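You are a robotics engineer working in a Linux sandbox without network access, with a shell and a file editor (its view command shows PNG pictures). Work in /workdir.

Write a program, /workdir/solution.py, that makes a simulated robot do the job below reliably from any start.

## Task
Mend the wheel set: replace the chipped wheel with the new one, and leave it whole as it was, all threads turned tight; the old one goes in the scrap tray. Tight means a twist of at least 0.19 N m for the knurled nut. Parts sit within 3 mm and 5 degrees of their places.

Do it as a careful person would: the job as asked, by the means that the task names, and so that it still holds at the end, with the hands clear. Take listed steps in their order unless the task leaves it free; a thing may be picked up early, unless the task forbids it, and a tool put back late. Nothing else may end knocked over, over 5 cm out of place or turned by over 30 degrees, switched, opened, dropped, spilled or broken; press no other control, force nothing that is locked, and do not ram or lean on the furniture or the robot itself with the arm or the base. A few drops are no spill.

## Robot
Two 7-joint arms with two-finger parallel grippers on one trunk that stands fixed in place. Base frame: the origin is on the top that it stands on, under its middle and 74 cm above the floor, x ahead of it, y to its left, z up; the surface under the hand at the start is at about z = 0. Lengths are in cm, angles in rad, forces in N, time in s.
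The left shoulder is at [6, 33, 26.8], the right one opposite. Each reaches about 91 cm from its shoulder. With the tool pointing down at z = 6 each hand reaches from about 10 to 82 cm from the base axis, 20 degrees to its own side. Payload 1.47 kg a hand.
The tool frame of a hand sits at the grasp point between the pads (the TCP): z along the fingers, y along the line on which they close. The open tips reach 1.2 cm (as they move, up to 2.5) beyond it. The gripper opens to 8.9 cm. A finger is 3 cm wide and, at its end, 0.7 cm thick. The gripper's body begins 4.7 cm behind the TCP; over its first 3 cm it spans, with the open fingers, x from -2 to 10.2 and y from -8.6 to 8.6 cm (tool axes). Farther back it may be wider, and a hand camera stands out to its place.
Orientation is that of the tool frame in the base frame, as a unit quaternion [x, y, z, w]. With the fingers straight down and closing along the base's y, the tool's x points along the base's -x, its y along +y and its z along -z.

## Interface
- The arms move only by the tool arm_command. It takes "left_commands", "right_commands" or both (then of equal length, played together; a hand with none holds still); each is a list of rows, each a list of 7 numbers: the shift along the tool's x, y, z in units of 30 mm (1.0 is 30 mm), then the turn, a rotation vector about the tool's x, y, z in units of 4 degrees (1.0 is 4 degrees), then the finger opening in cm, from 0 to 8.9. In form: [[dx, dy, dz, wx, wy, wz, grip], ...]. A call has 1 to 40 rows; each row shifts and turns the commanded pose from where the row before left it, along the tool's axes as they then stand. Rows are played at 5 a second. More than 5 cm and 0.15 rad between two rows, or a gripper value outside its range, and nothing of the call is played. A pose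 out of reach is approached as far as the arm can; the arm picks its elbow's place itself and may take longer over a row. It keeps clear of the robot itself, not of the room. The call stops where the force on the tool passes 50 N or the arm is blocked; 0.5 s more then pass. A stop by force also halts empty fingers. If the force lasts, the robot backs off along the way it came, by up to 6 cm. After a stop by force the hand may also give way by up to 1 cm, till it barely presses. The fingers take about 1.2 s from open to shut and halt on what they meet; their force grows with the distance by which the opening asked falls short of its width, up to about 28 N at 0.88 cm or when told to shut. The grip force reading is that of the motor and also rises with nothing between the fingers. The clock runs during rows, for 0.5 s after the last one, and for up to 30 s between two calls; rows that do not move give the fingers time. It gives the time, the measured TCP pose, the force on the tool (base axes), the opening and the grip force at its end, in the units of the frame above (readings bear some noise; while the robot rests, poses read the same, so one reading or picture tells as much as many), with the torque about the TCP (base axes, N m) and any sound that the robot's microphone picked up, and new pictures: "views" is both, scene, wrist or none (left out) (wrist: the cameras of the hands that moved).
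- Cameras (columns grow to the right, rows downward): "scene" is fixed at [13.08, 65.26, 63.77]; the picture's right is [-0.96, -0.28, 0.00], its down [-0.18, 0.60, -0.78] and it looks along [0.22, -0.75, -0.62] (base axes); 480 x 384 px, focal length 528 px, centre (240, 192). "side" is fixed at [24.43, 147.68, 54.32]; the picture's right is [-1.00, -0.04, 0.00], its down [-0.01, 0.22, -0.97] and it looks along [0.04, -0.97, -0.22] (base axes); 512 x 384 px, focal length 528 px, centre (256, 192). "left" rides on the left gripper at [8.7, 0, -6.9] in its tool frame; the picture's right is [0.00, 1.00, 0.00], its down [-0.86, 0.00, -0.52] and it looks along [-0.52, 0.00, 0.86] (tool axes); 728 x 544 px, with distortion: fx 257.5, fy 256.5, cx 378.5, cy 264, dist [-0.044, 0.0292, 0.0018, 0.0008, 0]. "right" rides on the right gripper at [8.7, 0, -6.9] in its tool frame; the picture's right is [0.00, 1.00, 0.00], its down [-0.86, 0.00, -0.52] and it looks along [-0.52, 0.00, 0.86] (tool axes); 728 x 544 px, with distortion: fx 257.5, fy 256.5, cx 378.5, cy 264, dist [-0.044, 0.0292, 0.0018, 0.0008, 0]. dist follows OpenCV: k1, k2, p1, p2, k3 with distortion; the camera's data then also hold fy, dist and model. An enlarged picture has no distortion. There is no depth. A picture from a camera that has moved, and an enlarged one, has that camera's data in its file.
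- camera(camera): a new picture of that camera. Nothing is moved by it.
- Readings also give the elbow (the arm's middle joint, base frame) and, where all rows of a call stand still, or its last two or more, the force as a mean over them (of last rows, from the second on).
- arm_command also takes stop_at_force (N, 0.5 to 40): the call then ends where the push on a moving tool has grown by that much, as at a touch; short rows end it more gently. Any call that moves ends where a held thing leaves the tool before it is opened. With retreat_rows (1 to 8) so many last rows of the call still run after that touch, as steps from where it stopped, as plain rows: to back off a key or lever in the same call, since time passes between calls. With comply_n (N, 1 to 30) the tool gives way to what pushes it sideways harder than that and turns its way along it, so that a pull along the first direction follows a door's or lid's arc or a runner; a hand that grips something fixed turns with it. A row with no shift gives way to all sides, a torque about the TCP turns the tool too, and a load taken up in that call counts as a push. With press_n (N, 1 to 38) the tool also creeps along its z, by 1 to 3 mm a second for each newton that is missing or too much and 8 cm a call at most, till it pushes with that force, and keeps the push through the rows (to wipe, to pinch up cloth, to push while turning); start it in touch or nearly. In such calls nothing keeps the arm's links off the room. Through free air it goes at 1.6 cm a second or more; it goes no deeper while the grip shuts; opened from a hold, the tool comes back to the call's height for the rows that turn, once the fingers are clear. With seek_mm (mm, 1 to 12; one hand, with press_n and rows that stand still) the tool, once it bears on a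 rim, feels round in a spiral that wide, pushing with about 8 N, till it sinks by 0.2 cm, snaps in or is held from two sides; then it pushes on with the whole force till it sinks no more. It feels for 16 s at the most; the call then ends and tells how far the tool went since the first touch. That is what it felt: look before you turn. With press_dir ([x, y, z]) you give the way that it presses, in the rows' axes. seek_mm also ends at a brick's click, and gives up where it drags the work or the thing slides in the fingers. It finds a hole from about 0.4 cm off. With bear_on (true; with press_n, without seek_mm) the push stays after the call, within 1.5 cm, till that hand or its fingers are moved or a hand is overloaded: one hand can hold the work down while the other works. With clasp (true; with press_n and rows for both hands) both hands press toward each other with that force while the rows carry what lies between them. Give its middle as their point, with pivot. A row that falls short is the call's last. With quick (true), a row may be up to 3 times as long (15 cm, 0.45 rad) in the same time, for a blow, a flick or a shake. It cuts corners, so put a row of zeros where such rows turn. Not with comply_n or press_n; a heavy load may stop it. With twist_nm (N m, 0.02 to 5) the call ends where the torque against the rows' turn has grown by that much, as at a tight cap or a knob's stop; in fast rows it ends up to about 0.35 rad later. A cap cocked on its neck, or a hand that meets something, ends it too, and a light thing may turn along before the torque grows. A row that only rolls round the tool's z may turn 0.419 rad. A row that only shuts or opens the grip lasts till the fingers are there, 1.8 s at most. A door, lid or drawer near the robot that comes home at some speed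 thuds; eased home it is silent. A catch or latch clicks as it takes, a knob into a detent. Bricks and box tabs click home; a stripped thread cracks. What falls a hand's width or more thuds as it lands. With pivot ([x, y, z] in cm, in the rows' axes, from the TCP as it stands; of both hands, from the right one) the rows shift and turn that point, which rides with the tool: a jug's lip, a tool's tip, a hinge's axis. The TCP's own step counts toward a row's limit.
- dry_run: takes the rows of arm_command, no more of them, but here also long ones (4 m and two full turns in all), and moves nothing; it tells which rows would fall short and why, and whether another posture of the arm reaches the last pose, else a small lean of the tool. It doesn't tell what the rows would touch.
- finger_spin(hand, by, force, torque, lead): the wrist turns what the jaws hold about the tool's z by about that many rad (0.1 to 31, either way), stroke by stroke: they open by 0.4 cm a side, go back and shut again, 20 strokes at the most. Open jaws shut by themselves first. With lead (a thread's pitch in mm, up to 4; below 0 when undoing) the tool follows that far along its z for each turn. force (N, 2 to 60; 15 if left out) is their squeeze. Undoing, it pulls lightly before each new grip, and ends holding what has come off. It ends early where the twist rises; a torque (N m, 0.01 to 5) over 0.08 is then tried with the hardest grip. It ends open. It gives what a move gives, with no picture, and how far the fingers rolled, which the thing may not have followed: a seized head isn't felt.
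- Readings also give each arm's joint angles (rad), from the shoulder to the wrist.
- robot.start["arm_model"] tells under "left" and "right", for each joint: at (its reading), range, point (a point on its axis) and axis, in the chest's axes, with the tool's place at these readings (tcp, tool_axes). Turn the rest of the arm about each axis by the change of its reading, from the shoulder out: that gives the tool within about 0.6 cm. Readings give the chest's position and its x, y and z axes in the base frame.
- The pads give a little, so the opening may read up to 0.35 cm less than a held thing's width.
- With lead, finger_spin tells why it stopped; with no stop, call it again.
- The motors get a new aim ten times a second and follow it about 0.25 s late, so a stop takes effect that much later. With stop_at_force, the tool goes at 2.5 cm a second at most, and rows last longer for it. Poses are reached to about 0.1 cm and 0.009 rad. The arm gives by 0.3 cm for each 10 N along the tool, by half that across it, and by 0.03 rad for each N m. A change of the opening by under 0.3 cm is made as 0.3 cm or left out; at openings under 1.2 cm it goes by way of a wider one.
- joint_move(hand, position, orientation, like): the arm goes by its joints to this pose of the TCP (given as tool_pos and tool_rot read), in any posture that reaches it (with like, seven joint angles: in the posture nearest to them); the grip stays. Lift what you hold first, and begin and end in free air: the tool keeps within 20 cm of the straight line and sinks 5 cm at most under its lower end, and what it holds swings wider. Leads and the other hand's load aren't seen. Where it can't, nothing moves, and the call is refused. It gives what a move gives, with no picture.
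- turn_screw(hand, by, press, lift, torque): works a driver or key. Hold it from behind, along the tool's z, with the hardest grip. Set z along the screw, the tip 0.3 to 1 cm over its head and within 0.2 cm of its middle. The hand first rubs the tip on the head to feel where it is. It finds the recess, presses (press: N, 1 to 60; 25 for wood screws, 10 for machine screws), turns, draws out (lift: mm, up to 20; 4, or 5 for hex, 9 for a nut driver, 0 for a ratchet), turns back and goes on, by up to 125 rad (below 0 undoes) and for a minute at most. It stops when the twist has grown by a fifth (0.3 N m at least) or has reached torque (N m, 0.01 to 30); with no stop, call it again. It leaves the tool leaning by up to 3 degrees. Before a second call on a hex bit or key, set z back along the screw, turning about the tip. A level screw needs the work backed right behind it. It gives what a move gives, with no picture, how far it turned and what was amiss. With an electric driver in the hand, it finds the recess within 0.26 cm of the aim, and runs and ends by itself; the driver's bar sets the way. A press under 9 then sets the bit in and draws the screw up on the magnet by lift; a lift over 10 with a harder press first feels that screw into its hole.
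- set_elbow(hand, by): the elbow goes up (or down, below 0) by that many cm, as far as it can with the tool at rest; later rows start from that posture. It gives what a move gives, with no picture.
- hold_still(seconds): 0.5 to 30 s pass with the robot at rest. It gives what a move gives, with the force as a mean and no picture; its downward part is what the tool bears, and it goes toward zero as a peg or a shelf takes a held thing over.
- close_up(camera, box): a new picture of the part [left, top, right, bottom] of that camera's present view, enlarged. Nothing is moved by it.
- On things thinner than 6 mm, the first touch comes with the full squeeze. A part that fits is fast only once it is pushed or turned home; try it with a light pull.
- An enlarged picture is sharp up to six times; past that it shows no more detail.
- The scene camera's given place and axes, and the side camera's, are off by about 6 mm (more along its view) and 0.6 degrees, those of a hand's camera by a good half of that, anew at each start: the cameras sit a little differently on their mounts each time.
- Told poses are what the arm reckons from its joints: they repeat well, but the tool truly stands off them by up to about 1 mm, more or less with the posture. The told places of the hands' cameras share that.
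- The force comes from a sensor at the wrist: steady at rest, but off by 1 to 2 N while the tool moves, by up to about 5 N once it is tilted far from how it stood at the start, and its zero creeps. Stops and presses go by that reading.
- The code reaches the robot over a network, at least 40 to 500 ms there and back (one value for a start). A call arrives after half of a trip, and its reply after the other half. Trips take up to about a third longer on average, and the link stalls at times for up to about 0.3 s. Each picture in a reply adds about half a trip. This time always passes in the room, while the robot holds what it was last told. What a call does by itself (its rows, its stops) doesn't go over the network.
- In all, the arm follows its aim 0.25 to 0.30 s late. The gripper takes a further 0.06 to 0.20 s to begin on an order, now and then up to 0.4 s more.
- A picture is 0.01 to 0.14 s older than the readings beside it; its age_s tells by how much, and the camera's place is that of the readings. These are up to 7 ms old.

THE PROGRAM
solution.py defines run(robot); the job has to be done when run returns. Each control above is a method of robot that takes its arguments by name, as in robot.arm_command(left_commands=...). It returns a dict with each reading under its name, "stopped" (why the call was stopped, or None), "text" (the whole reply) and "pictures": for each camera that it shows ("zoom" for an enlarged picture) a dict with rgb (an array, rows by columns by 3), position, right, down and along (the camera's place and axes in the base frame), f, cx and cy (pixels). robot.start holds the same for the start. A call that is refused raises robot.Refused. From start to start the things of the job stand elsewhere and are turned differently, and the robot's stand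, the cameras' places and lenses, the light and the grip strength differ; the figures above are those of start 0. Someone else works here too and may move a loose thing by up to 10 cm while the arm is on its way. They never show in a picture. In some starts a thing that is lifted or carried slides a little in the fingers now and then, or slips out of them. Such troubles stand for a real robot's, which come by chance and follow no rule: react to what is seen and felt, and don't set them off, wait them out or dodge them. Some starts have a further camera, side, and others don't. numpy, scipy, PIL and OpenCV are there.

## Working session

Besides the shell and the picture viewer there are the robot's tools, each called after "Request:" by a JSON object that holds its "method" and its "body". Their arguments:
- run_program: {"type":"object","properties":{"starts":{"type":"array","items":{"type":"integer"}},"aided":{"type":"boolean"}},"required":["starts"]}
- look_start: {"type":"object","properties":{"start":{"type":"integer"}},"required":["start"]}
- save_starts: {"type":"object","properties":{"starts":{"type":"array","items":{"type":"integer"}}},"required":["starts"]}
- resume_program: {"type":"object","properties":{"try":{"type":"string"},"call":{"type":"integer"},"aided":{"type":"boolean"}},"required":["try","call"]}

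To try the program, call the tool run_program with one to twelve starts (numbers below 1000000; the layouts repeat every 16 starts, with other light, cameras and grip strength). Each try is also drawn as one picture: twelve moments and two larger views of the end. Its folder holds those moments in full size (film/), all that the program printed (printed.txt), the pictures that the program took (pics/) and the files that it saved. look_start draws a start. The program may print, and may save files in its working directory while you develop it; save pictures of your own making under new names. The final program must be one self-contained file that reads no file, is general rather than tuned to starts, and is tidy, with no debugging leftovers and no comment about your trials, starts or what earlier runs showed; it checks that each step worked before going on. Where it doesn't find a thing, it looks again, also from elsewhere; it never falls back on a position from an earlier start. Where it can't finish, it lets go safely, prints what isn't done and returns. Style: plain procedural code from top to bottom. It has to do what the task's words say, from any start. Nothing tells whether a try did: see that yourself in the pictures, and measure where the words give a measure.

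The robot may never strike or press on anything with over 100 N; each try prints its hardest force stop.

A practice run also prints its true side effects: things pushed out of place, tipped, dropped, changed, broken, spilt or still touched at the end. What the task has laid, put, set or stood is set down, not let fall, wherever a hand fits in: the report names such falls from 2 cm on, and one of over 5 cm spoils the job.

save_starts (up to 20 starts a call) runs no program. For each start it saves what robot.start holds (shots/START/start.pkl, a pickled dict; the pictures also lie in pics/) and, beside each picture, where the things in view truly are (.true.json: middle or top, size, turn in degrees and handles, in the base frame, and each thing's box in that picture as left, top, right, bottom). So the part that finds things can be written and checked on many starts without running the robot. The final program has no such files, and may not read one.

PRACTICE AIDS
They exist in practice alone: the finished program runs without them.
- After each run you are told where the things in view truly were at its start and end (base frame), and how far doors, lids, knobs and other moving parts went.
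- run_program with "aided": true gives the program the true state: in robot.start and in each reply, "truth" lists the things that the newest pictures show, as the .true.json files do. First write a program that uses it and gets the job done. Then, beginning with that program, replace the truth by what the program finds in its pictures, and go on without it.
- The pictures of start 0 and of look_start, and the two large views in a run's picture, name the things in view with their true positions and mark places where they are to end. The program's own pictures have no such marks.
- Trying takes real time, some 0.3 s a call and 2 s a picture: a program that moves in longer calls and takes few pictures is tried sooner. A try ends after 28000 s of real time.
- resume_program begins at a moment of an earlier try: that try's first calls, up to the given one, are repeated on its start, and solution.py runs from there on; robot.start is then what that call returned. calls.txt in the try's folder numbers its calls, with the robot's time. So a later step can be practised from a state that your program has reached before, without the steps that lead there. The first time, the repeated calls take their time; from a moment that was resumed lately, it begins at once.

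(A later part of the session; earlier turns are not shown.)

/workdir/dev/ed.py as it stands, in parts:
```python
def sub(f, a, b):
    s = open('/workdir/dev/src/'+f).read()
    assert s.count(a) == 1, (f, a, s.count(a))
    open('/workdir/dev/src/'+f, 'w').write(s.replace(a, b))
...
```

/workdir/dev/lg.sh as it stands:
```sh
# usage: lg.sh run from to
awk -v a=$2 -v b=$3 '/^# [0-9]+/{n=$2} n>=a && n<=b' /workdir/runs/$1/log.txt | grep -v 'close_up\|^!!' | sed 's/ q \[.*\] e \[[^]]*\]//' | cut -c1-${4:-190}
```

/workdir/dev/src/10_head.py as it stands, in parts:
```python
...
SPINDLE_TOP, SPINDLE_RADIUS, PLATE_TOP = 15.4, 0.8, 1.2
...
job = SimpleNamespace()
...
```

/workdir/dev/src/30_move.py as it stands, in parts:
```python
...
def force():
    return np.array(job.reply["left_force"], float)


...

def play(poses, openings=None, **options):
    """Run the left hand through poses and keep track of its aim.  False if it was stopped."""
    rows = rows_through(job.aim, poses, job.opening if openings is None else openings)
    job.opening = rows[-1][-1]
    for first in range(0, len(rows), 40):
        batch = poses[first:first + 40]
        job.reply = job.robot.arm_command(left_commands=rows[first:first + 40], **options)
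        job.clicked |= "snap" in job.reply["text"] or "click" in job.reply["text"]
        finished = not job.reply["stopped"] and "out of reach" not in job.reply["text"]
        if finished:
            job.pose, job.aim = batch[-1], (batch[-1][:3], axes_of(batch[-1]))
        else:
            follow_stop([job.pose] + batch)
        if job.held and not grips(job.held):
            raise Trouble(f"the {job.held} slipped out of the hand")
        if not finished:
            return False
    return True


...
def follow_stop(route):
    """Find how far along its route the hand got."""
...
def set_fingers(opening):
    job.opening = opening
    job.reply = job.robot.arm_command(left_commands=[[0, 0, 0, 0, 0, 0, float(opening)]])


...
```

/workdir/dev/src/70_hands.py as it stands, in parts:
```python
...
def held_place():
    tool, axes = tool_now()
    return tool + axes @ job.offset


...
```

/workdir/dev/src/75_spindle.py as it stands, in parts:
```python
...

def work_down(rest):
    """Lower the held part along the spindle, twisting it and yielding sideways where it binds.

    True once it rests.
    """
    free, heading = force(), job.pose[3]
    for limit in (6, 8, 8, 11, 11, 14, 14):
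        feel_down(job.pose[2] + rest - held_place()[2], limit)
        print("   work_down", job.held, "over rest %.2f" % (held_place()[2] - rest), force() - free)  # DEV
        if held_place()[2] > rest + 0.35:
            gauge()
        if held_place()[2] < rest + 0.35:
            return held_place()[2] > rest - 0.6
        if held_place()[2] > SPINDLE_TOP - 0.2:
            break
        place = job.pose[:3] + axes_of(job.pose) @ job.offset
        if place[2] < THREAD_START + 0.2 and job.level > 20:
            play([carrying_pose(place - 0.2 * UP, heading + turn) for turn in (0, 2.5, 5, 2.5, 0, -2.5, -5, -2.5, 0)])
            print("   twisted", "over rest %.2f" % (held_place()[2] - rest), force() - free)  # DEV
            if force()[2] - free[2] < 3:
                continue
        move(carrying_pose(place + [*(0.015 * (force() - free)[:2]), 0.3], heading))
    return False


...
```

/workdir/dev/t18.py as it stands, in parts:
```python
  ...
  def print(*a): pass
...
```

```bash
cd /workdir; sh dev/lg.sh 030_start151 362 381 170; echo ......; sh dev/lg.sh 030_start151 425 445 170; cat runs/030_start152/printed.txt | head -30; ls runs/030_start151 runs/030_start151/pics | head -30
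```

```text
# 362 screw_down_nut<put_on t658 [20.87, -9.98, 14.99] az158/0 F [-2.8, 0.5, 0.6] Tz -0.3 o 3.53 27.3 stopped in row 15 : the torque grew by the amount asked; the command
   gauge nut shift [-0.09 -0.01 -0.  ] world [ 0.08 -0.04  0.  ] pitch 0.9 support 0.85
# 364 regrip<tighten<screw_down_nut t661 [21.06, -10.02, 14.97] az-45/0 F [-0.7, -0.1, -0.4] Tz -0.01 o 4.83 0.0  
# 365 set_fingers<take_hold<regrip t662 [21.02, -10.06, 14.98] az-45/0 F [-2.0, -1.0, 0.1] Tz 0.0 o 3.53 28.2  
# 366 tighten<screw_down_nut<put_on t663 [21.03, -10.06, 14.98] az-47/0 F [-3.1, -3.0, -0.6] Tz 0.26 o 3.53 28.2  
# 367 tighten<screw_down_nut<put_on t664 [21.03, -10.06, 14.98] az-49/0 F [-3.1, -3.0, 0.0] Tz 0.34 o 3.53 28.0  
   twist 0.35000000000000003
# 368 set_fingers<let_go<screw_down_nut t665 [21.09, -9.98, 14.97] az-49/0 F [-0.8, -0.1, -0.1] Tz 0.0 o 5.32 0.0  
== put_on cap
# 370 follow<travel<pick_up t668 [28.2, -17.06, 6.7] az-36/0 F [-0.8, 0.0, 0.0] Tz 0.0 o 3.57 0.1  
   inspect cap [ 28.08 -16.98  -0.  ] axis [-0. -0.  1.] ev 10.8 support 0.99 True
# 372 pick_up<fetch<put_on t669 [28.24, -16.94, 5.1] az-36/0 F [-1.1, 0.0, -0.2] Tz 0.01 o 3.57 0.2  
# 373 pick_up<fetch<put_on t671 [28.17, -16.93, 2.58] az-36/0 F [-1.2, -0.1, -0.1] Tz 0.01 o 3.53 0.0  
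# 374 set_fingers<take_hold<pick_up t672 [28.18, -16.93, 2.58] az-36/0 F [-1.2, -0.1, -0.2] Tz 0.01 o 1.89 28.4  
# 375 rise<pick_up<fetch t673 [28.18, -16.9, 5.08] az-36/0 F [-0.9, 0.4, -0.4] Tz 0.01 o 1.89 28.0  
# 377 follow<travel<spindle_heading t676 [21.19, -9.95, 19.16] az-70/0 F [-0.9, 0.4, -0.1] Tz 0.01 o 1.89 27.9  
   gauge cap shift [-0.08 -0.07 -0.28] world [0.04 0.1  0.28] pitch 0.0 support 0.87
# 379 slide_on<put_on t677 [21.04, -10.14, 18.55] az-71/0 F [-0.9, 0.4, -0.2] Tz 0.0 o 1.89 27.9  
# 380 feel_down<work_down<slide_on t679 [21.07, -10.15, 17.58] az-71/0 F [-1.0, 0.2, 0.4] Tz 0.01 o 1.89 27.8 TOUCH 6 : 
   work_down cap over rest 0.83 [-0.1 -0.2  0.6]
   gauge cap shift [ 0.02 -0.01 -0.02] world [ 0.02 -0.01  0.02] pitch 0.1 support 0.88
......
# 425 slide_on<put_on t721 [21.0, -10.19, 18.74] az-70/0 F [-1.2, -0.1, -0.1] Tz 0.01 o 1.89 27.8  
# 426 feel_down<work_down<slide_on t723 [21.04, -10.18, 17.72] az-70/0 F [-1.7, 0.5, -0.1] Tz 0.0 o 1.89 28.4 TOUCH 6 : 
   work_down cap over rest 0.82 [-0.5  0.6  0. ]
   gauge cap shift [-0.  0.  0.] world [-0. -0. -0.] pitch 0.2 support 0.87
# 428 slide_on<put_on t724 [21.07, -10.23, 19.11] az-70/0 F [-1.6, -0.1, -0.2] Tz 0.02 o 1.89 28.2  
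   gauge cap shift [-0.01 -0.    0.01] world [-0.    0.01 -0.01] pitch 0.2 support 0.87
# 430 slide_on<put_on t725 [21.03, -10.17, 18.74] az-70/0 F [-1.4, 0.0, -0.3] Tz 0.0 o 1.89 28.0  
# 431 feel_down<work_down<slide_on t727 [21.03, -10.17, 17.73] az-70/0 F [-1.3, 0.6, -0.4] Tz 0.02 o 1.89 28.1 TOUCH 6 : 
   work_down cap over rest 0.82 [ 0.1  0.6 -0.1]
   gauge cap shift [-0. -0.  0.] world [-0.  0. -0.] pitch 0.3 support 0.87
# 433 slide_on<put_on t728 [21.06, -10.2, 19.09] az-70/0 F [-1.3, 0.1, -0.3] Tz 0.01 o 1.89 28.7  
   gauge cap shift [ 0.  0. -0.] world [ 0. -0.  0.] pitch 0.2 support 0.87
# 435 slide_on<put_on t729 [21.18, -10.18, 18.77] az-70/0 F [-1.1, 0.1, -0.1] Tz 0.01 o 1.89 27.7  
# 436 feel_down<work_down<slide_on t731 [21.13, -10.17, 17.75] az-70/0 F [-1.8, 0.6, 0.1] Tz 0.02 o 1.89 27.6 TOUCH 5 : 
   work_down cap over rest 0.84 [-0.7  0.5  0.2]
   gauge cap shift [-0.01  0.    0.  ] world [-0.    0.01 -0.  ] pitch 0.5 support 0.84
# 438 slide_on<put_on t732 [21.0, -10.25, 19.15] az-71/0 F [-0.8, 0.0, -0.2] Tz 0.0 o 1.89 27.8  
   gauge cap shift [ 0.01 -0.   -0.02] world [ 0.01 -0.01  0.02] pitch 0.3 support 0.85
# 440 slide_on<put_on t733 [20.9, -10.16, 18.81] az-71/0 F [-1.4, 0.1, -0.2] Tz 0.0 o 1.89 27.7  
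# 441 feel_down<work_down<slide_on t735 [20.9, -10.2, 17.74] az-71/0 F [-1.1, 0.7, 0.0] Tz 0.01 o 1.89 28.1 TOUCH 5 : 
   work_down cap over rest 0.84 [0.3 0.6 0.2]
   gauge cap shift [-0.01  0.    0.01] world [-0.01  0.01 -0.01] pitch 0.4 support 0.87
# 443 slide_on<put_on t736 [21.13, -10.21, 19.09] az-71/0 F [-1.1, 0.2, 0.0] Tz -0.01 o 1.89 27.9  
   gauge cap shift [ 0.01 -0.   -0.01] world [ 0.   -0.01  0.01] pitch 0.3 support 0.83
# 445 slide_on<put_on t738 [21.08, -10.04, 18.73] az-71/0 F [-1.1, 0.3, 0.0] Tz 0.01 o 1.89 27.8  
!! 385 screw_down_nut<put_on nut stopped in row 15 : the torque grew by the amount asked; the commanded pose is now the measured one
runs/030_start151:
calls.txt
film
film.png
log.txt
pics
printed.txt
solution.py
state.pkl

runs/030_start151/pics:
000_left.json
000_left.png
000_right.json
000_right.png
000_scene.json
000_scene.png
000_side.json
000_side.png
006_left.json
006_left.png
011_left.json
011_left.png
014_left.json
014_left.png
018_left.json
018_left.png
019_zoom.json
019_zoom.png
023_zoom.json
```

```bash
cd /workdir; for r in runs/030_start* runs/028_start*; do echo "$r: $(grep -c 'work_down cap' $r/log.txt) $(grep 'work_down cap' $r/log.txt | awk '{print $5}' | tr '\n' ' ')"; done
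```

```text
runs/030_start146: 2 0.73 -0.06 
runs/030_start147: 4 0.89 0.88 1.00 0.03 
runs/030_start148: 4 0.82 0.82 0.98 0.01 
runs/030_start150: 4 0.72 0.72 0.73 -0.08 
runs/030_start151: 11 0.83 0.81 0.93 0.82 0.75 0.96 0.82 0.82 0.84 0.84 -0.03 
runs/030_start152: 5 0.74 0.76 0.83 0.81 -0.11 
runs/030_start154: 1 -0.01 
runs/030_start155: 1 -0.03 
runs/030_start156: 5 0.76 0.76 0.78 0.77 -0.05 
runs/030_start158: 9 0.75 0.74 0.75 0.89 0.74 0.69 0.72 0.71 -0.06 
runs/030_start159: 6 0.74 0.77 0.79 0.83 0.74 -0.03 
runs/030_start170: 5 0.79 0.77 0.83 0.94 -0.02 
runs/028_start122: 0 
runs/028_start128: 1 -0.02 
runs/028_start129: 4 0.72 0.69 0.65 -0.12 
runs/028_start130: 2 1.38 -0.00 
runs/028_start131: 3 0.68 0.76 -0.07 
runs/028_start133: 1 -0.09 
runs/028_start135: 1 -0.06 
runs/028_start136: 5 0.79 0.80 0.88 0.80 -0.02 
runs/028_start137: 2 0.77 -0.09 
runs/028_start138: 5 0.81 0.84 0.88 0.82 -0.02 
runs/028_start140: 5 0.79 0.79 0.88 0.86 -0.01 
runs/028_start141: 3 0.68 0.66 -0.16 
```

```bash
cd /workdir; cat dev/wrap.py; ls dev; cat dev/stat.py
```

```text
# ======================= development logging only
import sys as _sys, pickle as _pickle, builtins as _b
np.set_printoptions(precision=2, suppress=True, linewidth=200)
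_log = open('log.txt', 'w', buffering=1)
def print(*a):
    _b.print(*a, file=_log)
    if str(a[0]).startswith(('Stopped', 'The hand', '!!')): _b.print(*a)
class _Log:
    def __init__(s, robot):
        s._r = robot; s.start = robot.start; s.Refused = robot.Refused; s.n = 0
    def __getattr__(s, name):
        fn = getattr(s._r, name)
        def call(**kw):
            r = fn(**kw); s.n += 1
            f = _sys._getframe(1); names = []
            while f and f.f_code.co_name != 'run':
                names.append(f.f_code.co_name); f = f.f_back
            tag = '<'.join([n for n in names if n not in ('play', 'move', 'persist', '<listcomp>', '<genexpr>', '<lambda>')][:3])
            if name == 'dry_run':
                if 'every row is in reach' not in r['text']: print('#', s.n, 'dry NO', tag, r['text'][:130].replace('\n', ' '))
            elif name in ('camera', 'close_up'):
                print('#', s.n, name, tag)
                for th in r.get('truth') or []:
                    if name == 'close_up' and getattr(job, 'watch', '?') in th['name']: print('   TRUE', th['name'], th.get('centre'), 'tilt', th.get('tilt'), 'yaw', th.get('yaw'), th.get('foot_top_z'))
            else:
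                t = r['text']
                extra = [l[:150] for l in t.split('\n') if l.startswith('heard') or 'reach' in l or (name == 'set_elbow' and ':' not in l[:25])]
                st = (r['stopped'] or '').replace('(left hand)', '')
                if 'as much as was asked' in st: st = 'TOUCH' + st[14:18]
                elif st: print('!!', s.n, tag, job.held, st[:100])
                R = Rotation.from_quat(r['left_tool_rot']).as_matrix()
                print('#', s.n, tag if name == 'arm_command' else name, 't%.0f' % r['clock'], r['left_tool_pos'], 'az%.0f/%.0f' % (np.degrees(np.arctan2(R[1, 0], R[0, 0])), np.degrees(np.arccos(np.clip(-R[2, 2], -1, 1)))), 'F', r['left_force'], 'Tz', r['left_ft_torque'][2], 'o', r['left_opening'], r['left_gripper_force'], 'q', np.round(r['left_joint angles'], 1), 'e', np.round(r['left_elbow']).astype(int), st[:200], extra or '')
                if name == 'arm_command':
                    try: _pickle.dump({k: v for k, v in vars(job).items() if k not in ('robot', 'reply')}, open('state.pkl', 'wb'))
                    except Exception as e: print('nopickle', e)
            return r
        return call
_run = run
def run(robot):
    _run(_Log(robot))
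base.py
build.sh
cols.pkl
e1.py
ed.py
exp1.py
exp2.py
exp3.py
exp4.py
exp5.py
exp6.py
exp7.py
exp8.py
final.sh
fk.py
good_v018.py
good_v026.py
good_v028.py
good_v030.py
lg.sh
lib.py
mont.py
off.py
par.py
pp.sh
src
src_v015
src_v016
src_v018
src_v022
stat.py
t1.py
t10.py
t11.py
t12.py
t13.py
t14.py
t15.py
t16.py
t17.py
t18.py
t19.py
t2.py
t20.py
t21.py
t22.py
t23.py
t24.py
t25.py
t26.py
t27.py
t28.py
t29.py
t3.py
t30.py
t31.py
t32.py
t33.py
t34.py
t35.py
t4.py
t5.py
t6.py
t7.py
t8.py
t9.py
wrap.py
import sys, re, glob
for f in sorted(glob.glob(f'/workdir/runs/{sys.argv[1]}_*/log.txt')):
    L = open(f).read().split('\n'); out = []; n = 0
    for l in L:
        if l.startswith('# '): n = l.split()[1]
        m = re.match(r'\s+gauge (.*) shift \[(.*?)\].*pitch (\S+) support (\S+)', l)
        if m:
            s = [float(v) for v in m.group(2).split()]
            if max(map(abs, s)) > 0.28 or abs(float(m.group(3))) > 4.5 or float(m.group(4)) < 0.65: out.append(f'{n} gauge {m.group(1)} {s} p{m.group(3)} s{m.group(4)}')
        m = re.match(r'\s+(inspect|onspindle) ([a-z ]+) \[.*support (\S+) (\w+)', l)
        if m and (float(m.group(3)) < 0.7 or m.group(4) != 'True'): out.append(f'{n} {m.group(1)} {m.group(2)} s{m.group(3)} {m.group(4)}')
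        if 'twist' in l[:10]: out.append(l.strip()[:10])
        if 'snap' in l: out.append('snap')
        if l.startswith('   trouble'): out.append(f'{n} {l.strip()}')
    print(f.split('/')[-2], '; '.join(out))
```

```bash
cd /workdir; for r in runs/030_start* runs/028_start1[234]*; do echo "== $r $(grep '^spindle' $r/log.txt | cut -c1-40)"; awk '/^== put_on cap/{p=1} p' $r/log.txt | grep -v '^!!' | grep 'slide_on<put_on\|work_down cap' | sed 's/ q \[.*\] e \[[^]]*\]//' | awk '/feel_down/{printf "%s %s %s %s ", $5,$6,$7,$8} /work_down cap/{print}' ; done 2>&1 | cut -c1-120
```

```text
== runs/030_start146 spindle [20.98 -9.96  0.  ] tray [21.75 
   work_down cap over rest 0.73 [ 0.1  0.1 -0.3]
   work_down cap over rest -0.06 [-0.2  0.7  1. ]
== runs/030_start147 spindle [ 21.01 -10.01   0.  ] tray [22.
   work_down cap over rest 0.89 [-0.2  0.2  0.3]
   work_down cap over rest 0.88 [-0.1  0.4  0.1]
   work_down cap over rest 1.00 [0.5 0.3 0.5]
   work_down cap over rest 0.03 [0.4 0.3 0.7]
== runs/030_start148 spindle [21.05 -9.97  0.  ] tray [22.   
   work_down cap over rest 0.82 [-0.7 -0.2  0.4]
   work_down cap over rest 0.82 [-0.4  0.   0.3]
   work_down cap over rest 0.98 [0.3 0.3 0.8]
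   work_down cap over rest 0.01 [-0.1  0.2  1.3]
== runs/030_start150 spindle [21.03 -9.97  0.  ] tray [22.   
   work_down cap over rest 0.72 [-0.1  0.  -0.2]
   work_down cap over rest 0.72 [-0.2  0.3 -0.1]
   work_down cap over rest 0.73 [-0.5  0.2 -0.4]
   work_down cap over rest -0.08 [-0.6  0.5  1.3]
== runs/030_start151 spindle [21.   -9.99  0.  ] tray [22.25 
   work_down cap over rest 0.83 [-0.1 -0.2  0.6]
   work_down cap over rest 0.81 [ 0.2  0.5 -0.1]
   work_down cap over rest 0.93 [ 0.  -0.1  0.5]
   work_down cap over rest 0.82 [-0.5  0.7 -0.1]
   work_down cap over rest 0.75 [ 0.  -0.2 -0.2]
   work_down cap over rest 0.96 [-0.4 -0.3  0.6]
   work_down cap over rest 0.82 [-0.5  0.6  0. ]
   work_down cap over rest 0.82 [ 0.1  0.6 -0.1]
   work_down cap over rest 0.84 [-0.7  0.5  0.2]
   work_down cap over rest 0.84 [0.3 0.6 0.2]
   work_down cap over rest -0.03 [-0.2  0.4  0.8]
== runs/030_start152 spindle [ 15.99 -15.05   0.  ] tray [17.
   work_down cap over rest 0.74 [0.2 0.7 0.6]
   work_down cap over rest 0.76 [0.3 0.7 0.5]
   work_down cap over rest 0.83 [ 0.   0.3 -0.2]
   work_down cap over rest 0.81 [0.1 0.3 0.4]
   work_down cap over rest -0.11 [-0.1  0.3  0.7]
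== runs/030_start154 spindle [ 21.02 -10.01   0.  ] tray [22.
   work_down cap over rest -0.01 [-0.3  0.1  0.7]
== runs/030_start155 spindle [ 21.02 -10.04   0.  ] tray [22.
   work_down cap over rest -0.03 [-0.1  0.6  1.3]
== runs/030_start156 spindle [21.   -9.88  0.  ] tray [21.75 
   work_down cap over rest 0.76 [ 0.2 -0.1  0.4]
   work_down cap over rest 0.76 [-0.4  0.6  0.1]
   work_down cap over rest 0.78 [-0.4  0.3  0.4]
   work_down cap over rest 0.77 [0.3 0.3 0.3]
   work_down cap over rest -0.05 [ 0.2 -0.3  0.8]
== runs/030_start158 spindle [ 21.04 -15.02   0.  ] tray [22.
   work_down cap over rest 0.75 [-0.1  0.5  0.3]
   work_down cap over rest 0.74 [-0.4  0.4  0.3]
   work_down cap over rest 0.75 [-0.4  0.6  0.2]
   work_down cap over rest 0.89 [-0.3  0.3  0.9]
   work_down cap over rest 0.74 [0.  0.7 0.1]
   work_down cap over rest 0.69 [ 0.1  0.  -0.2]
   work_down cap over rest 0.72 [-0.1  0.1 -0.2]
   work_down cap over rest 0.71 [ 0.1  0.3 -0.3]
   work_down cap over rest -0.06 [0.8 1.1 1.2]
== runs/030_start159 spindle [ 20.99 -10.02   0.  ] tray [22.
   work_down cap over rest 0.74 [0.1 0.4 0. ]
   work_down cap over rest 0.77 [-0.1  0.3  0.6]
   work_down cap over rest 0.79 [-0.5  0.3  0.3]
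   work_down cap over rest 0.83 [-0.3  0.1  0.1]
   work_down cap over rest 0.74 [0.2 0.3 0.1]
   work_down cap over rest -0.03 [-0.1 -1.   0.9]
== runs/030_start170 spindle [ 20.96 -10.05   0.  ] tray [22.
   work_down cap over rest 0.79 [-0.3  0.5  0.6]
   work_down cap over rest 0.77 [0.2 0.5 0.6]
   work_down cap over rest 0.83 [-0.2  0.4  0. ]
   work_down cap over rest 0.94 [-0.6  0.5  0.4]
   work_down cap over rest -0.02 [0.1 0.3 0.6]
== runs/028_start122 spindle [20.91 -9.98  0.  ] tray [22.   
== runs/028_start128 spindle [ 21.   -10.01   0.  ] tray [21.
   work_down cap over rest -0.02 [0.2 0.4 0.3]
== runs/028_start129 spindle [ 21.02 -20.     0.  ] tray [22.
   work_down cap over rest 0.72 [-0.1  0.5  0.3]
   work_down cap over rest 0.69 [0.2 0.2 0.3]
   work_down cap over rest 0.65 [0.1 0.1 0.2]
   work_down cap over rest -0.12 [-0.1  1.2  0.6]
== runs/028_start130 spindle [ 21.02 -10.06   0.  ] tray [22.
   work_down cap over rest 1.38 [-0.3 -0.4  0.9]
   work_down cap over rest -0.00 [-0.2  0.4  0.7]
== runs/028_start131 spindle [20.97 -9.91  0.  ] tray [21.75 
   work_down cap over rest 0.68 [-0.2  0.6  0.7]
   work_down cap over rest 0.76 [-0.4  0.8  0.6]
   work_down cap over rest -0.07 [-0.3  0.1  1. ]
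== runs/028_start133 spindle [ 15.98 -15.03   0.  ] tray [16.
   work_down cap over rest -0.09 [0.  0.4 0.8]
== runs/028_start135 spindle [ 20.97 -10.05   0.  ] tray [22.
   work_down cap over rest -0.06 [-0.3  0.6  0.9]
== runs/028_start136 spindle [ 15.99 -15.05   0.  ] tray [16.
   work_down cap over rest 0.79 [-0.2  0.8  0.4]
   work_down cap over rest 0.80 [0.  0.7 0.7]
   work_down cap over rest 0.88 [-0.6  0.7  0.7]
   work_down cap over rest 0.80 [0.2 0.4 0.5]
   work_down cap over rest -0.02 [-0.4 -0.1  0.7]
== runs/028_start137 spindle [ 16.01 -14.97   0.  ] tray [16.
   work_down cap over rest 0.77 [-0.1  0.6  0.5]
   work_down cap over rest -0.09 [0.2 0.5 1.1]
== runs/028_start138 spindle [ 21.05 -10.01   0.  ] tray [22.
   work_down cap over rest 0.81 [-0.4  0.3 -0.1]
   work_down cap over rest 0.84 [-0.4  0.5  0.6]
   work_down cap over rest 0.88 [-0.6  0.3  0.1]
   work_down cap over rest 0.82 [0.5 0.3 0.6]
   work_down cap over rest -0.02 [-0.2  0.4  1.1]
== runs/028_start140 spindle [ 21.08 -10.01   0.  ] tray [21.
   work_down cap over rest 0.79 [-0.2  0.5  0.5]
   work_down cap over rest 0.79 [0.1 0.5 0.7]
   work_down cap over rest 0.88 [-0.3  0.2  0. ]
   work_down cap over rest 0.86 [0.4 0.4 0.3]
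   work_down cap over rest -0.01 [0.  0.1 0.5]
== runs/028_start141 spindle [ 21.05 -15.07   0.  ] tray [22.
   work_down cap over rest 0.68 [0.  0.6 0.2]
   work_down cap over rest 0.66 [ 0.   0.7 -0.3]
   work_down cap over rest -0.16 [0.  0.4 0.9]
```

```bash
cd /workdir; for p in "new wheel" "short spacer" "white wheel" "long spacer" "green wheel" flange nut; do echo "--- $p"; for r in runs/030_start*; do echo -n "[$(grep "work_down $p over" $r/log.txt | sed 's/.*over rest //' | awk '{print $1}' | tr '\n' ' ')] "; done; echo; done; cat dev/exp8.py | head -40
```

```text
--- new wheel
[-0.02 ] [9.16 -0.02 ] [0.01 ] [-0.02 ] [9.19 -0.06 ] [9.12 -0.08 ] [9.19 0.01 ] [0.05 ] [-0.02 ] [9.15 -0.08 ] [9.18 0.01 ] [0.04 ] 
--- short spacer
[0.11 ] [7.85 0.21 ] [0.04 ] [-0.03 ] [7.72 0.08 ] [7.69 -0.03 ] [7.85 0.03 ] [7.09 0.18 ] [7.66 6.67 -0.00 ] [7.57 -0.06 ] [0.10 ] [7.78 0.13 ] 
--- white wheel
[-0.02 ] [6.52 0.07 ] [6.48 0.04 ] [0.00 ] [0.05 ] [6.42 0.02 ] [0.03 ] [6.45 0.06 ] [6.34 0.07 ] [6.33 -0.05 ] [6.48 0.03 ] [6.42 0.10 ] 
--- long spacer
[0.01 ] [4.90 0.05 ] [4.83 0.09 ] [4.76 0.10 ] [4.75 0.11 ] [4.71 0.02 ] [4.82 0.15 ] [-0.01 ] [4.78 0.00 ] [4.82 4.22 3.92 0.18 ] [4.82 0.09 ] [4.81 0.04 ] 
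--- green wheel
[-0.03 ] [2.80 0.00 ] [2.80 -0.00 ] [-0.03 ] [2.75 -0.06 ] [2.81 -0.10 ] [0.02 ] [0.02 ] [2.77 -0.03 ] [2.69 -0.07 ] [2.81 -0.02 ] [0.03 ] 
--- flange
[1.24 0.53 -0.03 ] [1.33 0.65 -0.01 ] [1.31 0.57 0.02 ] [0.02 ] [1.32 -0.05 ] [1.29 0.49 -0.04 ] [1.29 0.20 ] [0.12 ] [1.20 -0.00 ] [1.28 -0.06 ] [1.47 -0.02 ] [0.13 ] 
--- nut
[0.02 ] [0.13 ] [0.05 ] [-0.05 ] [0.04 ] [1.59 1.60 1.64 -0.00 ] [0.03 ] [0.04 ] [0.03 ] [0.04 ] [-0.02 ] [1.77 1.74 1.77 1.74 0.06 ] 
def run(robot):
    global LOOKOUTS
    begin(robot); park_right_arm()
    LOOKOUTS = LOOKOUTS[::-1]
    survey()
    print('spindle', job.spindle, 'tray', job.tray, job.lying, job.camera_shift, job.focal_scale, len(job.first_views))
    print('travel', [travel(np.array(p, float)) for p in LOOKOUTS[1] + LOOKOUTS[0]])
    stand_clear()
```

```bash
cd /workdir; cat > solution.py <<'EOF'
import numpy as np
def run(robot):
    print(robot.start["text"][:600])
    r = robot.arm_command(left_commands=[[0,0,0,0,0,0,0.0]]*2, press_n=8, seek_mm=3)
    print('-----', r["stopped"]); print(r["text"][:1500])
    r = robot.arm_command(left_commands=[[0,0,0,0,0,0,0.0]]*2)
    print('-----', r["stopped"]); print(r["text"][:500])
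    r = robot.arm_command(left_commands=[[0,0,0,0,0,0,3.6]])
    print('-----', r["stopped"]); print(r["text"][:500])
    r = robot.arm_command(left_commands=[[0,0,-1,0,0,0,3.6]])
    print('-----', r["stopped"]); print(r["text"][:500])
EOF
grep -n '^ *3[78][0-9]\b' runs/030_start151/calls.txt | cut -c1-140 | tail -14; head -5 runs/030_start151/calls.txt | cut -c1-140
```

```text
376:376 673.4 s dry_run
377:377 676.2 s arm_command
378:378 676.3 s close_up
379:379 677.2 s arm_command
380:380 679.0 s arm_command
381:381 679.1 s close_up
382:382 680.4 s arm_command
383:383 680.6 s close_up
384:384 681.5 s arm_command
385:385 683.2 s arm_command
386:386 683.3 s close_up
387:387 684.6 s arm_command
388:388 684.7 s close_up
389:389 685.6 s arm_command
1 1.8 s arm_command
2 7.2 s joint_move
3 7.3 s dry_run
4 9.1 s arm_command
5 9.1 s camera
```

Request:
{"method": "resume_program", "body": {"try": "030_start151", "call": 380}}

```text
start 151: the program ran to its end; ended at 685 s after 4 calls; force stops 0; side effects: none; picture: runs/031_start151/film.png
truly, at the start (base frame, cm): new wheel middle [8.9, -14.0, 0.8], turned 57.0 degrees; white wheel middle [21.0, -10.0, 6.4], turned -90.0 degrees; long spacer middle [21.0, -10.0, 8.2], turned -90.0 degrees; green wheel middle [21.0, -10.0, 10.0], turned -90.0 degrees; clamping flange middle [21.0, -10.0, 11.6], turned -90.0 degrees; knurled nut middle [21.0, -10.0, 13.3], turned -90.0 degrees; thread cap middle [21.0, -10.0, 15.2], turned -90.0 degrees; chipped wheel middle [21.0, -10.0, 3.6], turned -90.0 degrees; scrap tray top [22.0, 10.0, 0.4], turned -90.0 degrees; leaflet middle [45.2, 1.5, 13.3], turned -90.0 degrees
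truly, at the end (base frame, cm): new wheel middle [21.0, -10.0, 3.6], turned 153.0 degrees; white wheel middle [21.0, -10.0, 6.4], turned -98.0 degrees; long spacer middle [21.0, -10.0, 8.2], turned -91.0 degrees; green wheel middle [21.0, -10.0, 10.0], turned -91.0 degrees; clamping flange middle [21.0, -10.0, 11.6], turned -91.0 degrees; knurled nut middle [21.0, -10.0, 13.3], turned 98.0 degrees; thread cap middle [21.0, -10.0, 15.3], turned -89.0 degrees; chipped wheel middle [22.3, 9.8, 1.2], turned 5.0 degrees; scrap tray top [22.0, 10.0, 0.4], turned -90.0 degrees; scrap tray middle [22.0, 10.0, 1.4], turned -90.0 degrees; leaflet middle [45.2, 1.5, 13.3], turned -90.0 degrees
, -0.579, 0.0, 0.002]
left_force: [-1.4, 0.4, 1.0]
left_mean force: [-2.28, 2.09, 5.43]
left_ft_torque: [0.0, -0.17, 0.02]
left_opening: 1.89
left_gripper_force: 27.7
left_joint angles: [0.616, 0.031, 0.62, 2.196, -0.019, 0.918, 0.012]
left_elbow: [8.49, 27.5, 55.99]
right_tool_pos: [-12.01, -80.01, 45.0]
right_tool_rot: [-0.707, 0.707, 0.002, -0.001]
right_force: [0.6, -0.3, -0.6]
right_mean force: [0.45, -0.31, -0.49]
right_ft_torque: [0.05, 0.08, 0.01]
right_opening: 8.89
right_gripper_force: 0.0
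right_joint angles: [-2.833, 0.52, 1.456, 1.107, -0.557, 1.916, -0.03]
right_elbow: [-6.8, -42.61, 51.9]
left joints allow a turn about the tool's z of: [2.967, -2.967]
the left tool went since the first touch: [-0.03, 0.11, -0.88]
chest position: [-0.01, -0.01, 26.79]
chest axes: [[1.0, 0.0, 0.0], [0.0, 1.0, 0.0], [0.0, 0.0, 1.0]]
stopped in row 2 (left hand): it sank and bears again, or is held from two sides; the commanded pose is now the measured one
----- None
clock: 683.0
left_tool_pos: [21.03, -10.05, 16.68]
left_tool_rot: [0.815, -0.579, 0.0, 0.002]
left_force: [-1.1, 0.3, 0.7]
left_mean force: [-1.2, 0.33, 0.84]
left_ft_torque: [-0.02, -0.17, 0.01]
left_opening: 1.89
left_gripper_force: 28.0
left_joint angles: [0.616, 0.031, 0.62, 2.196, -0.019, 0.918, 0.012]
left_elbow: [8.49, 27.5, 55.99]
right_tool_pos: [-12.01, -80.01, 45.0]
right_tool_rot: [-0.707, 0.707, 0.002, -0.001]
right_force: [0.6, -0.4, -0.5]
right_mean force: [0.49, -0.34, -0.53]
rig
----- None
clock: 684.2
left_tool_pos: [21.03, -10.05, 16.67]
left_tool_rot: [0.815, -0.579, 0.0, 0.002]
left_force: [-1.0, 0.0, 0.2]
left_mean force: [-1.08, 0.13, 0.28]
left_ft_torque: [-0.01, -0.16, 0.01]
left_opening: 3.57
left_gripper_force: 0.1
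left_joint angles: [0.616, 0.031, 0.62, 2.197, -0.019, 0.918, 0.012]
left_elbow: [8.49, 27.5, 55.99]
right_tool_pos: [-12.01, -80.01, 45.0]
right_tool_rot: [-0.707, 0.707, 0.002, -0.001]
right_force: [0.6, -0.5, -0.5]
right_mean force: [0.48, -0.33, -0.54]
rig
----- None
clock: 685.0
left_tool_pos: [21.08, -9.98, 19.65]
left_tool_rot: [0.815, -0.579, 0.0, 0.002]
left_force: [-1.1, 0.2, -0.1]
left_ft_torque: [-0.04, -0.17, 0.01]
left_opening: 3.57
left_gripper_force: 0.1
left_joint angles: [0.613, -0.017, 0.618, 2.152, 0.017, 1.0, -0.014]
left_elbow: [7.29, 28.4, 56.19]
right_tool_pos: [-12.01, -80.01, 45.0]
right_tool_rot: [-0.707, 0.707, 0.002, -0.001]
right_force: [0.5, -0.4, -0.8]
right_ft_torque: [0.06, 0.08, 0.02]
right_opening: 8.89
right_gripper_force: 0.
```

```bash
cd /workdir/dev; cat ed.py; cat > e1.py <<'EOF'
from ed import *
sub('75_spindle.py', '''def work_down(rest):''', '''def feel_for_hole():
    """With the held part bearing on the spindle's tip, feel round in a spiral until it sinks."""
    play([job.pose] * 2, press_n=8, seek_mm=3)
    follow_stop([job.pose] * 2)


def work_down(rest):''')
sub('75_spindle.py', '''force() - free)  # DEV
        if held_place()[2] > rest + 0.35:
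''', '''force() - free)  # DEV
        if job.level < 20 and held_place()[2] > SPINDLE_TOP - 0.5:
            feel_for_hole()
            print("   sought", job.held, "over rest %.2f" % (held_place()[2] - rest), force() - free)  # DEV
        if held_place()[2] > rest + 0.35:
''')
EOF
python3 e1.py; grep -n "def feel_for_hole" -A36 src/75_spindle.py
```

```text
def sub(f, a, b):
    s = open('/workdir/dev/src/'+f).read()
    assert s.count(a) == 1, (f, a, s.count(a))
    open('/workdir/dev/src/'+f, 'w').write(s.replace(a, b))
def between(f, a, b, new):
    s = open('/workdir/dev/src/'+f).read()
    i = s.index(a); j = s.index(b, i + 1) if b else len(s)
    open('/workdir/dev/src/'+f, 'w').write(s[:i] + new + s[j:])
48:def feel_for_hole():
49-    """With the held part bearing on the spindle's tip, feel round in a spiral until it sinks."""
50-    play([job.pose] * 2, press_n=8, seek_mm=3)
51-    follow_stop([job.pose] * 2)
52-
53-
54-def work_down(rest):
55-    """Lower the held part along the spindle, twisting it and yielding sideways where it binds.
56-
57-    True once it rests.
58-    """
59-    free, heading = force(), job.pose[3]
60-    for limit in (6, 8, 8, 11, 11, 14, 14):
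61-        feel_down(job.pose[2] + rest - held_place()[2], limit)
62-        print("   work_down", job.held, "over rest %.2f" % (held_place()[2] - rest), force() - free)  # DEV
63-        if job.level < 20 and held_place()[2] > SPINDLE_TOP - 0.5:
64-            feel_for_hole()
65-            print("   sought", job.held, "over rest %.2f" % (held_place()[2] - rest), force() - free)  # DEV
66-        if held_place()[2] > rest + 0.35:
67-            gauge()
68-        if held_place()[2] < rest + 0.35:
69-            return held_place()[2] > rest - 0.6
70-        if held_place()[2] > SPINDLE_TOP - 0.2:
71-            break
72-        place = job.pose[:3] + axes_of(job.pose) @ job.offset
73-        if place[2] < THREAD_START + 0.2 and job.level > 20:
74-            play([carrying_pose(place - 0.2 * UP, heading + turn) for turn in (0, 2.5, 5, 2.5, 0, -2.5, -5, -2.5, 0)])
75-            print("   twisted", "over rest %.2f" % (held_place()[2] - rest), force() - free)  # DEV
76-            if force()[2] - free[2] < 3:
77-                continue
78-        move(carrying_pose(place + [*(0.015 * (force() - free)[:2]), 0.3], heading))
79-    return False
80-
81-
82-def slide_on():
83-    """Bring the held part over the spindle and down onto what is there.  False if it will not go."""
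84-    name = job.held
```

```bash
cd /workdir; grep -ho "\['heard[^]]*\]" runs/030_start*/log.txt | sed 's/[0-9.]\+/N/g' | sort | uniq -c | sort -rn | head; head -c 1500 runs/031_start151/printed.txt
```

```text
     12 ['heard: snap']
     12 ['heard: pop']
clock: 679.0
left_tool_pos: [21.06, -10.15, 17.58]
left_tool_rot: [0.816, -0.578, 0.0, 0.001]
left_force: [-1.0, 0.2, 0.4]
left_ft_torque: [0.03, -0.11, 0.01]
left_opening: 1.89
left_gripper_force: 27.7
left_joint angles: [0.616, 0.021, 0.62, 2.178, -0.012, 0.944, 0.01]
left_elbow: [8.21, 27.69, 56.01]
right_tool_pos: [-12.01, -80.01, 45.0]
right_tool_rot: [-0.707, 0.707, 0.002, -0.001]
right_force: [0.4, -0.1, -0.5]
right_ft_torque: [0.02, 0.06, 0.01]
right_opening: 8.89
right_gripper_force: 0.0
right_joint angles: [-2.833, 0.52, 1.456, 1.107, -0.557, 1.916, -0.03]
right_elbow: [-6.8, -42.61,
----- stopped in row 2 (left hand): it sank and bears again, or is held from two sides; the commanded pose is now the measured one
clock: 682.0
left_tool_pos: [21.04, -10.04, 16.68]
left_tool_rot: [0.815, -0.579, 0.0, 0.002]
left_force: [-1.4, 0.4, 1.0]
left_mean force: [-2.28, 2.09, 5.43]
left_ft_torque: [0.0, -0.17, 0.02]
left_opening: 1.89
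left_gripper_force: 27.7
left_joint angles: [0.616, 0.031, 0.62, 2.196, -0.019, 0.918, 0.012]
left_elbow: [8.49, 27.5, 55.99]
right_tool_pos: [-12.01, -80.01, 45.0]
right_tool_rot: [-0.707, 0.707, 0.002, -0.001]
right_force: [0.6, -0.3, -0.6]
right_mean force: [0.45, -0.31, -0.49]
right_ft_torque: [0.05, 0.08, 0.01]
right_opening: 8.89
right_gripper_force: 0.0
right_joint angles: [-2.833, 0.52, 1.456, 1.107, -0.557, 1.916, -0.03]
right_elbow: [-6.8, -42.61, 51.9]
left joints allow a turn about the tool's z of: [2.967, -2.967]
the left tool went sin
```

```bash
cd /workdir/dev; cat > e1.py <<'EOF'
from ed import *
sub('75_spindle.py', '''    play([job.pose] * 2, press_n=8, seek_mm=3)
''', '''    command([[0, 0, 0, 0, 0, 0, job.opening]] * 2, press_n=8, seek_mm=3)
''')
sub('30_move.py', '''        job.reply = job.robot.arm_command(left_commands=rows[first:first + 40], **options)
        job.clicked |= "snap" in job.reply["text"] or "click" in job.reply["text"]
''', '''        command(rows[first:first + 40], **options)
''')
sub('30_move.py', '''def play(poses''', '''def command(rows, **options):
    """Send rows to the left hand, and note whether something was heard to click home."""
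    job.reply = job.robot.arm_command(left_commands=rows, **options)
    sounds = " ".join(line for line in job.reply["text"].splitlines() if line.startswith("heard"))
    job.clicked |= "snap" in sounds or "click" in sounds


def play(poses''')
sub('30_move.py', '''    job.reply = job.robot.arm_command(left_commands=[[0, 0, 0, 0, 0, 0, float(opening)]])
''', '''    command([[0, 0, 0, 0, 0, 0, float(opening)]])
''')
EOF
python3 e1.py; sed -i "s/not in ('play', /not in ('command', 'play', /" wrap.py; cd ..; sh dev/build.sh; ls runs/030_start152/pics | grep -v json | sed -n 60,95p | tr '\n' ' '; ls runs/030_start152/film; grep -n 'set_down\|^==' runs/030_start152/log.txt | grep -v '^[0-9]*:#' | head -30
```

```text
281_zoom.png 284_zoom.png 291_zoom.png 294_zoom.png 302_zoom.png 305_zoom.png 311_zoom.png 314_zoom.png 322_zoom.png 325_zoom.png 331_zoom.png 335_zoom.png 342_zoom.png 345_zoom.png 351_zoom.png 354_zoom.png 362_zoom.png 365_zoom.png 368_zoom.png 374_zoom.png 379_zoom.png 386_zoom.png 389_zoom.png 392_zoom.png 395_zoom.png 397_zoom.png 404_zoom.png 406_zoom.png 434_zoom.png 451_zoom.png 452_left.png 455_zoom.png 459_zoom.png 466_zoom.png 469_zoom.png 471_zoom.png 00_0s.png
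01_24s.png
02_65s.png
03_92s.png
04_137s.png
05_171s.png
06_245s.png
07_306s.png
08_426s.png
09_528s.png
10_692s.png
11_758s.png
27:== take_off cap
41:   set_down cap [ 25.01 -20.09   0.01]
46:== take_off nut
86:   set_down nut [ 26.   -25.04   0.01]
91:== take_off flange
104:   set_down flange [29.98 -2.06  0.2 ]
109:== take_off green wheel
122:   set_down green wheel [ 20.98 -29.07  -0.05]
127:== take_off long spacer
140:   set_down long spacer [30.92  3.96  0.1 ]
145:== take_off white wheel
158:   set_down white wheel [30.98 10.9   0.02]
163:== take_off short spacer
177:   set_down short spacer [29.05 16.92  0.25]
182:== take_off chipped wheel
198:   set_down chipped wheel [17.1   4.77  0.29]
203:== scrap chipped wheel
206:== put_on new wheel
230:== put_on short spacer
253:   set_down short spacer [ 26.09 -15.03   0.86]
259:   set_down short spacer [ 26.05 -12.14   0.12]
295:== put_on white wheel
319:== put_on long spacer
343:== put_on green wheel
367:== put_on flange
397:== put_on nut
476:== put_on cap
```

View /workdir/runs/030_start152/film.png

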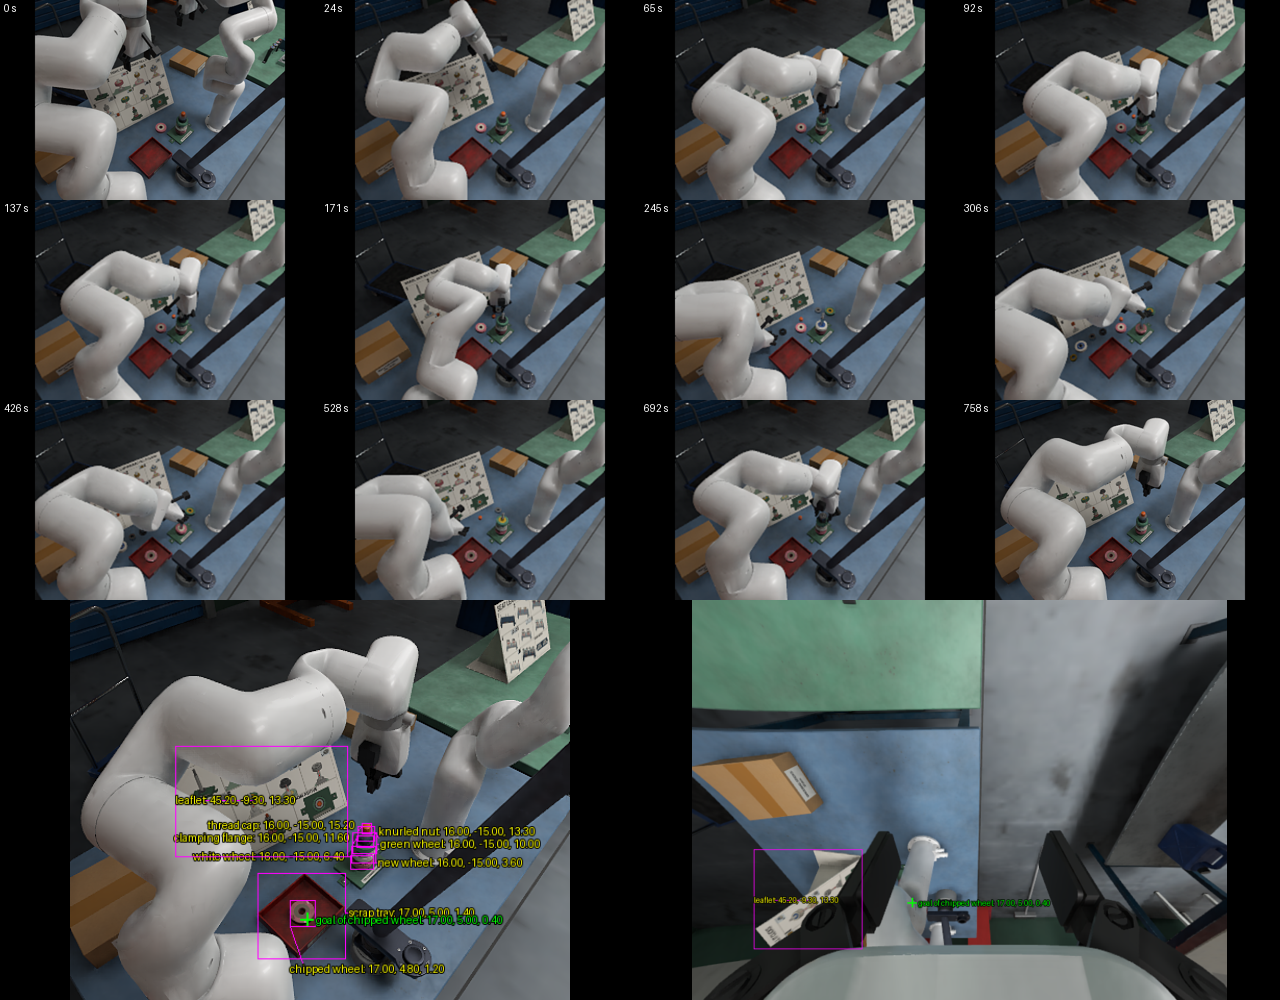

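```bash
cd /workdir; ls runs/030_start152/pics | grep -v json | grep '^2[0-4]' | tr '\n' ' '; grep -n 'inspect\|trouble' runs/030_start152/log.txt | sed -n 1,60p | cut -c1-130
```

```text
201_zoom.png 205_left.png 208_zoom.png 212_zoom.png 213_left.png 216_zoom.png 224_zoom.png 227_zoom.png 234_zoom.png 237_zoom.png 44:# 46 close_up close_view<inspect<set_down
45:   inspect cap [ 25.05 -20.16  -0.  ] axis [ 0. -0.  1.] ev 9.2 support 0.98 True
89:# 89 close_up close_view<inspect<set_down
90:   inspect nut [ 26.05 -25.09  -0.  ] axis [-0.  0.  1.] ev 18.2 support 0.92 True
107:# 103 close_up close_view<inspect<set_down
108:   inspect flange [29.93 -2.13  0.  ] axis [ 0. -0.  1.] ev 24.5 support 0.93 True
125:# 117 close_up close_view<inspect<set_down
126:   inspect green wheel [ 21.01 -29.1   -0.  ] axis [-0.  0.  1.] ev 33.8 support 0.98 True
143:# 131 close_up close_view<inspect<set_down
144:   inspect long spacer [30.98  3.84  0.  ] axis [-0. -0.  1.] ev 12.8 support 0.82 True
161:# 145 close_up close_view<inspect<set_down
162:   inspect white wheel [30.98 10.89  0.  ] axis [-0. -0.  1.] ev 34.8 support 1.00 True
180:# 160 close_up close_view<inspect<set_down
181:   inspect short spacer [29.05 16.85 -0.  ] axis [ 0. -0.  1.] ev 19.0 support 1.00 True
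201:# 177 close_up close_view<inspect<set_down
202:   inspect chipped wheel [17.05  4.7   0.4 ] axis [0. 0. 1.] ev 21.0 support 0.83 True
208:# 181 close_up close_view<inspect<pick_up
209:   inspect new wheel [24.82 -9.99 -0.  ] axis [-0.  0.  1.] ev 35.2 support 0.99 True
232:# 200 close_up close_view<inspect<pick_up
233:   inspect short spacer [29.03 16.86 -0.  ] axis [ 0. -0.  1.] ev 17.5 support 1.00 True
248:   trouble the hand cannot reach the short spacer's place on the spindle
262:# 226 close_up close_view<inspect<set_down
263:   inspect short spacer [ 26.02 -12.24  -0.  ] axis [0. 0. 1.] ev 19.0 support 1.00 True
264:   trouble the hand cannot get at the short spacer
270:# 232 close_up close_view<inspect<look_closer
271:   inspect short spacer [ 26.02 -12.2    0.  ] axis [0. 0. 1.] ev 16.8 support 0.90 True
273:# 235 close_up close_view<inspect<pick_up
274:   inspect short spacer [ 26.03 -12.21  -0.  ] axis [0. 0. 1.] ev 18.2 support 1.00 True
297:# 254 close_up close_view<inspect<pick_up
298:   inspect white wheel [30.96 10.91  0.  ] axis [-0. -0.  1.] ev 34.2 support 0.99 True
321:# 273 close_up close_view<inspect<pick_up
322:   inspect long spacer [30.94  3.87  0.  ] axis [-0. -0.  1.] ev 12.5 support 0.78 True
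345:# 292 close_up close_view<inspect<pick_up
346:   inspect green wheel [ 20.99 -29.09  -0.  ] axis [-0.  0.  1.] ev 32.8 support 0.97 True
369:# 311 close_up close_view<inspect<pick_up
370:   inspect flange [29.95 -2.16 -0.  ] axis [0. 0. 1.] ev 29.8 support 0.99 True
400:# 334 close_up close_view<inspect<pick_up
401:   inspect nut [ 26.02 -25.1   -0.  ] axis [-0.  0.  1.] ev 11.8 support 0.80 True
478:# 402 close_up close_view<inspect<pick_up
479:   inspect cap [ 23.17 -19.04   0.46] axis [ 0.85  0.   -0.52] ev -4.5 support 0.19 False
483:# 406 close_up close_view<inspect<look_closer
484:   inspect cap [ 29.6  -14.48  -0.  ] axis [ 0. -0.  1.] ev 10.0 support 0.99 True
487:# 410 close_up close_view<inspect<pick_up
488:   inspect cap [ 29.6 -14.5  -0. ] axis [ 0. -0.  1.] ev 10.0 support 0.99 True
```

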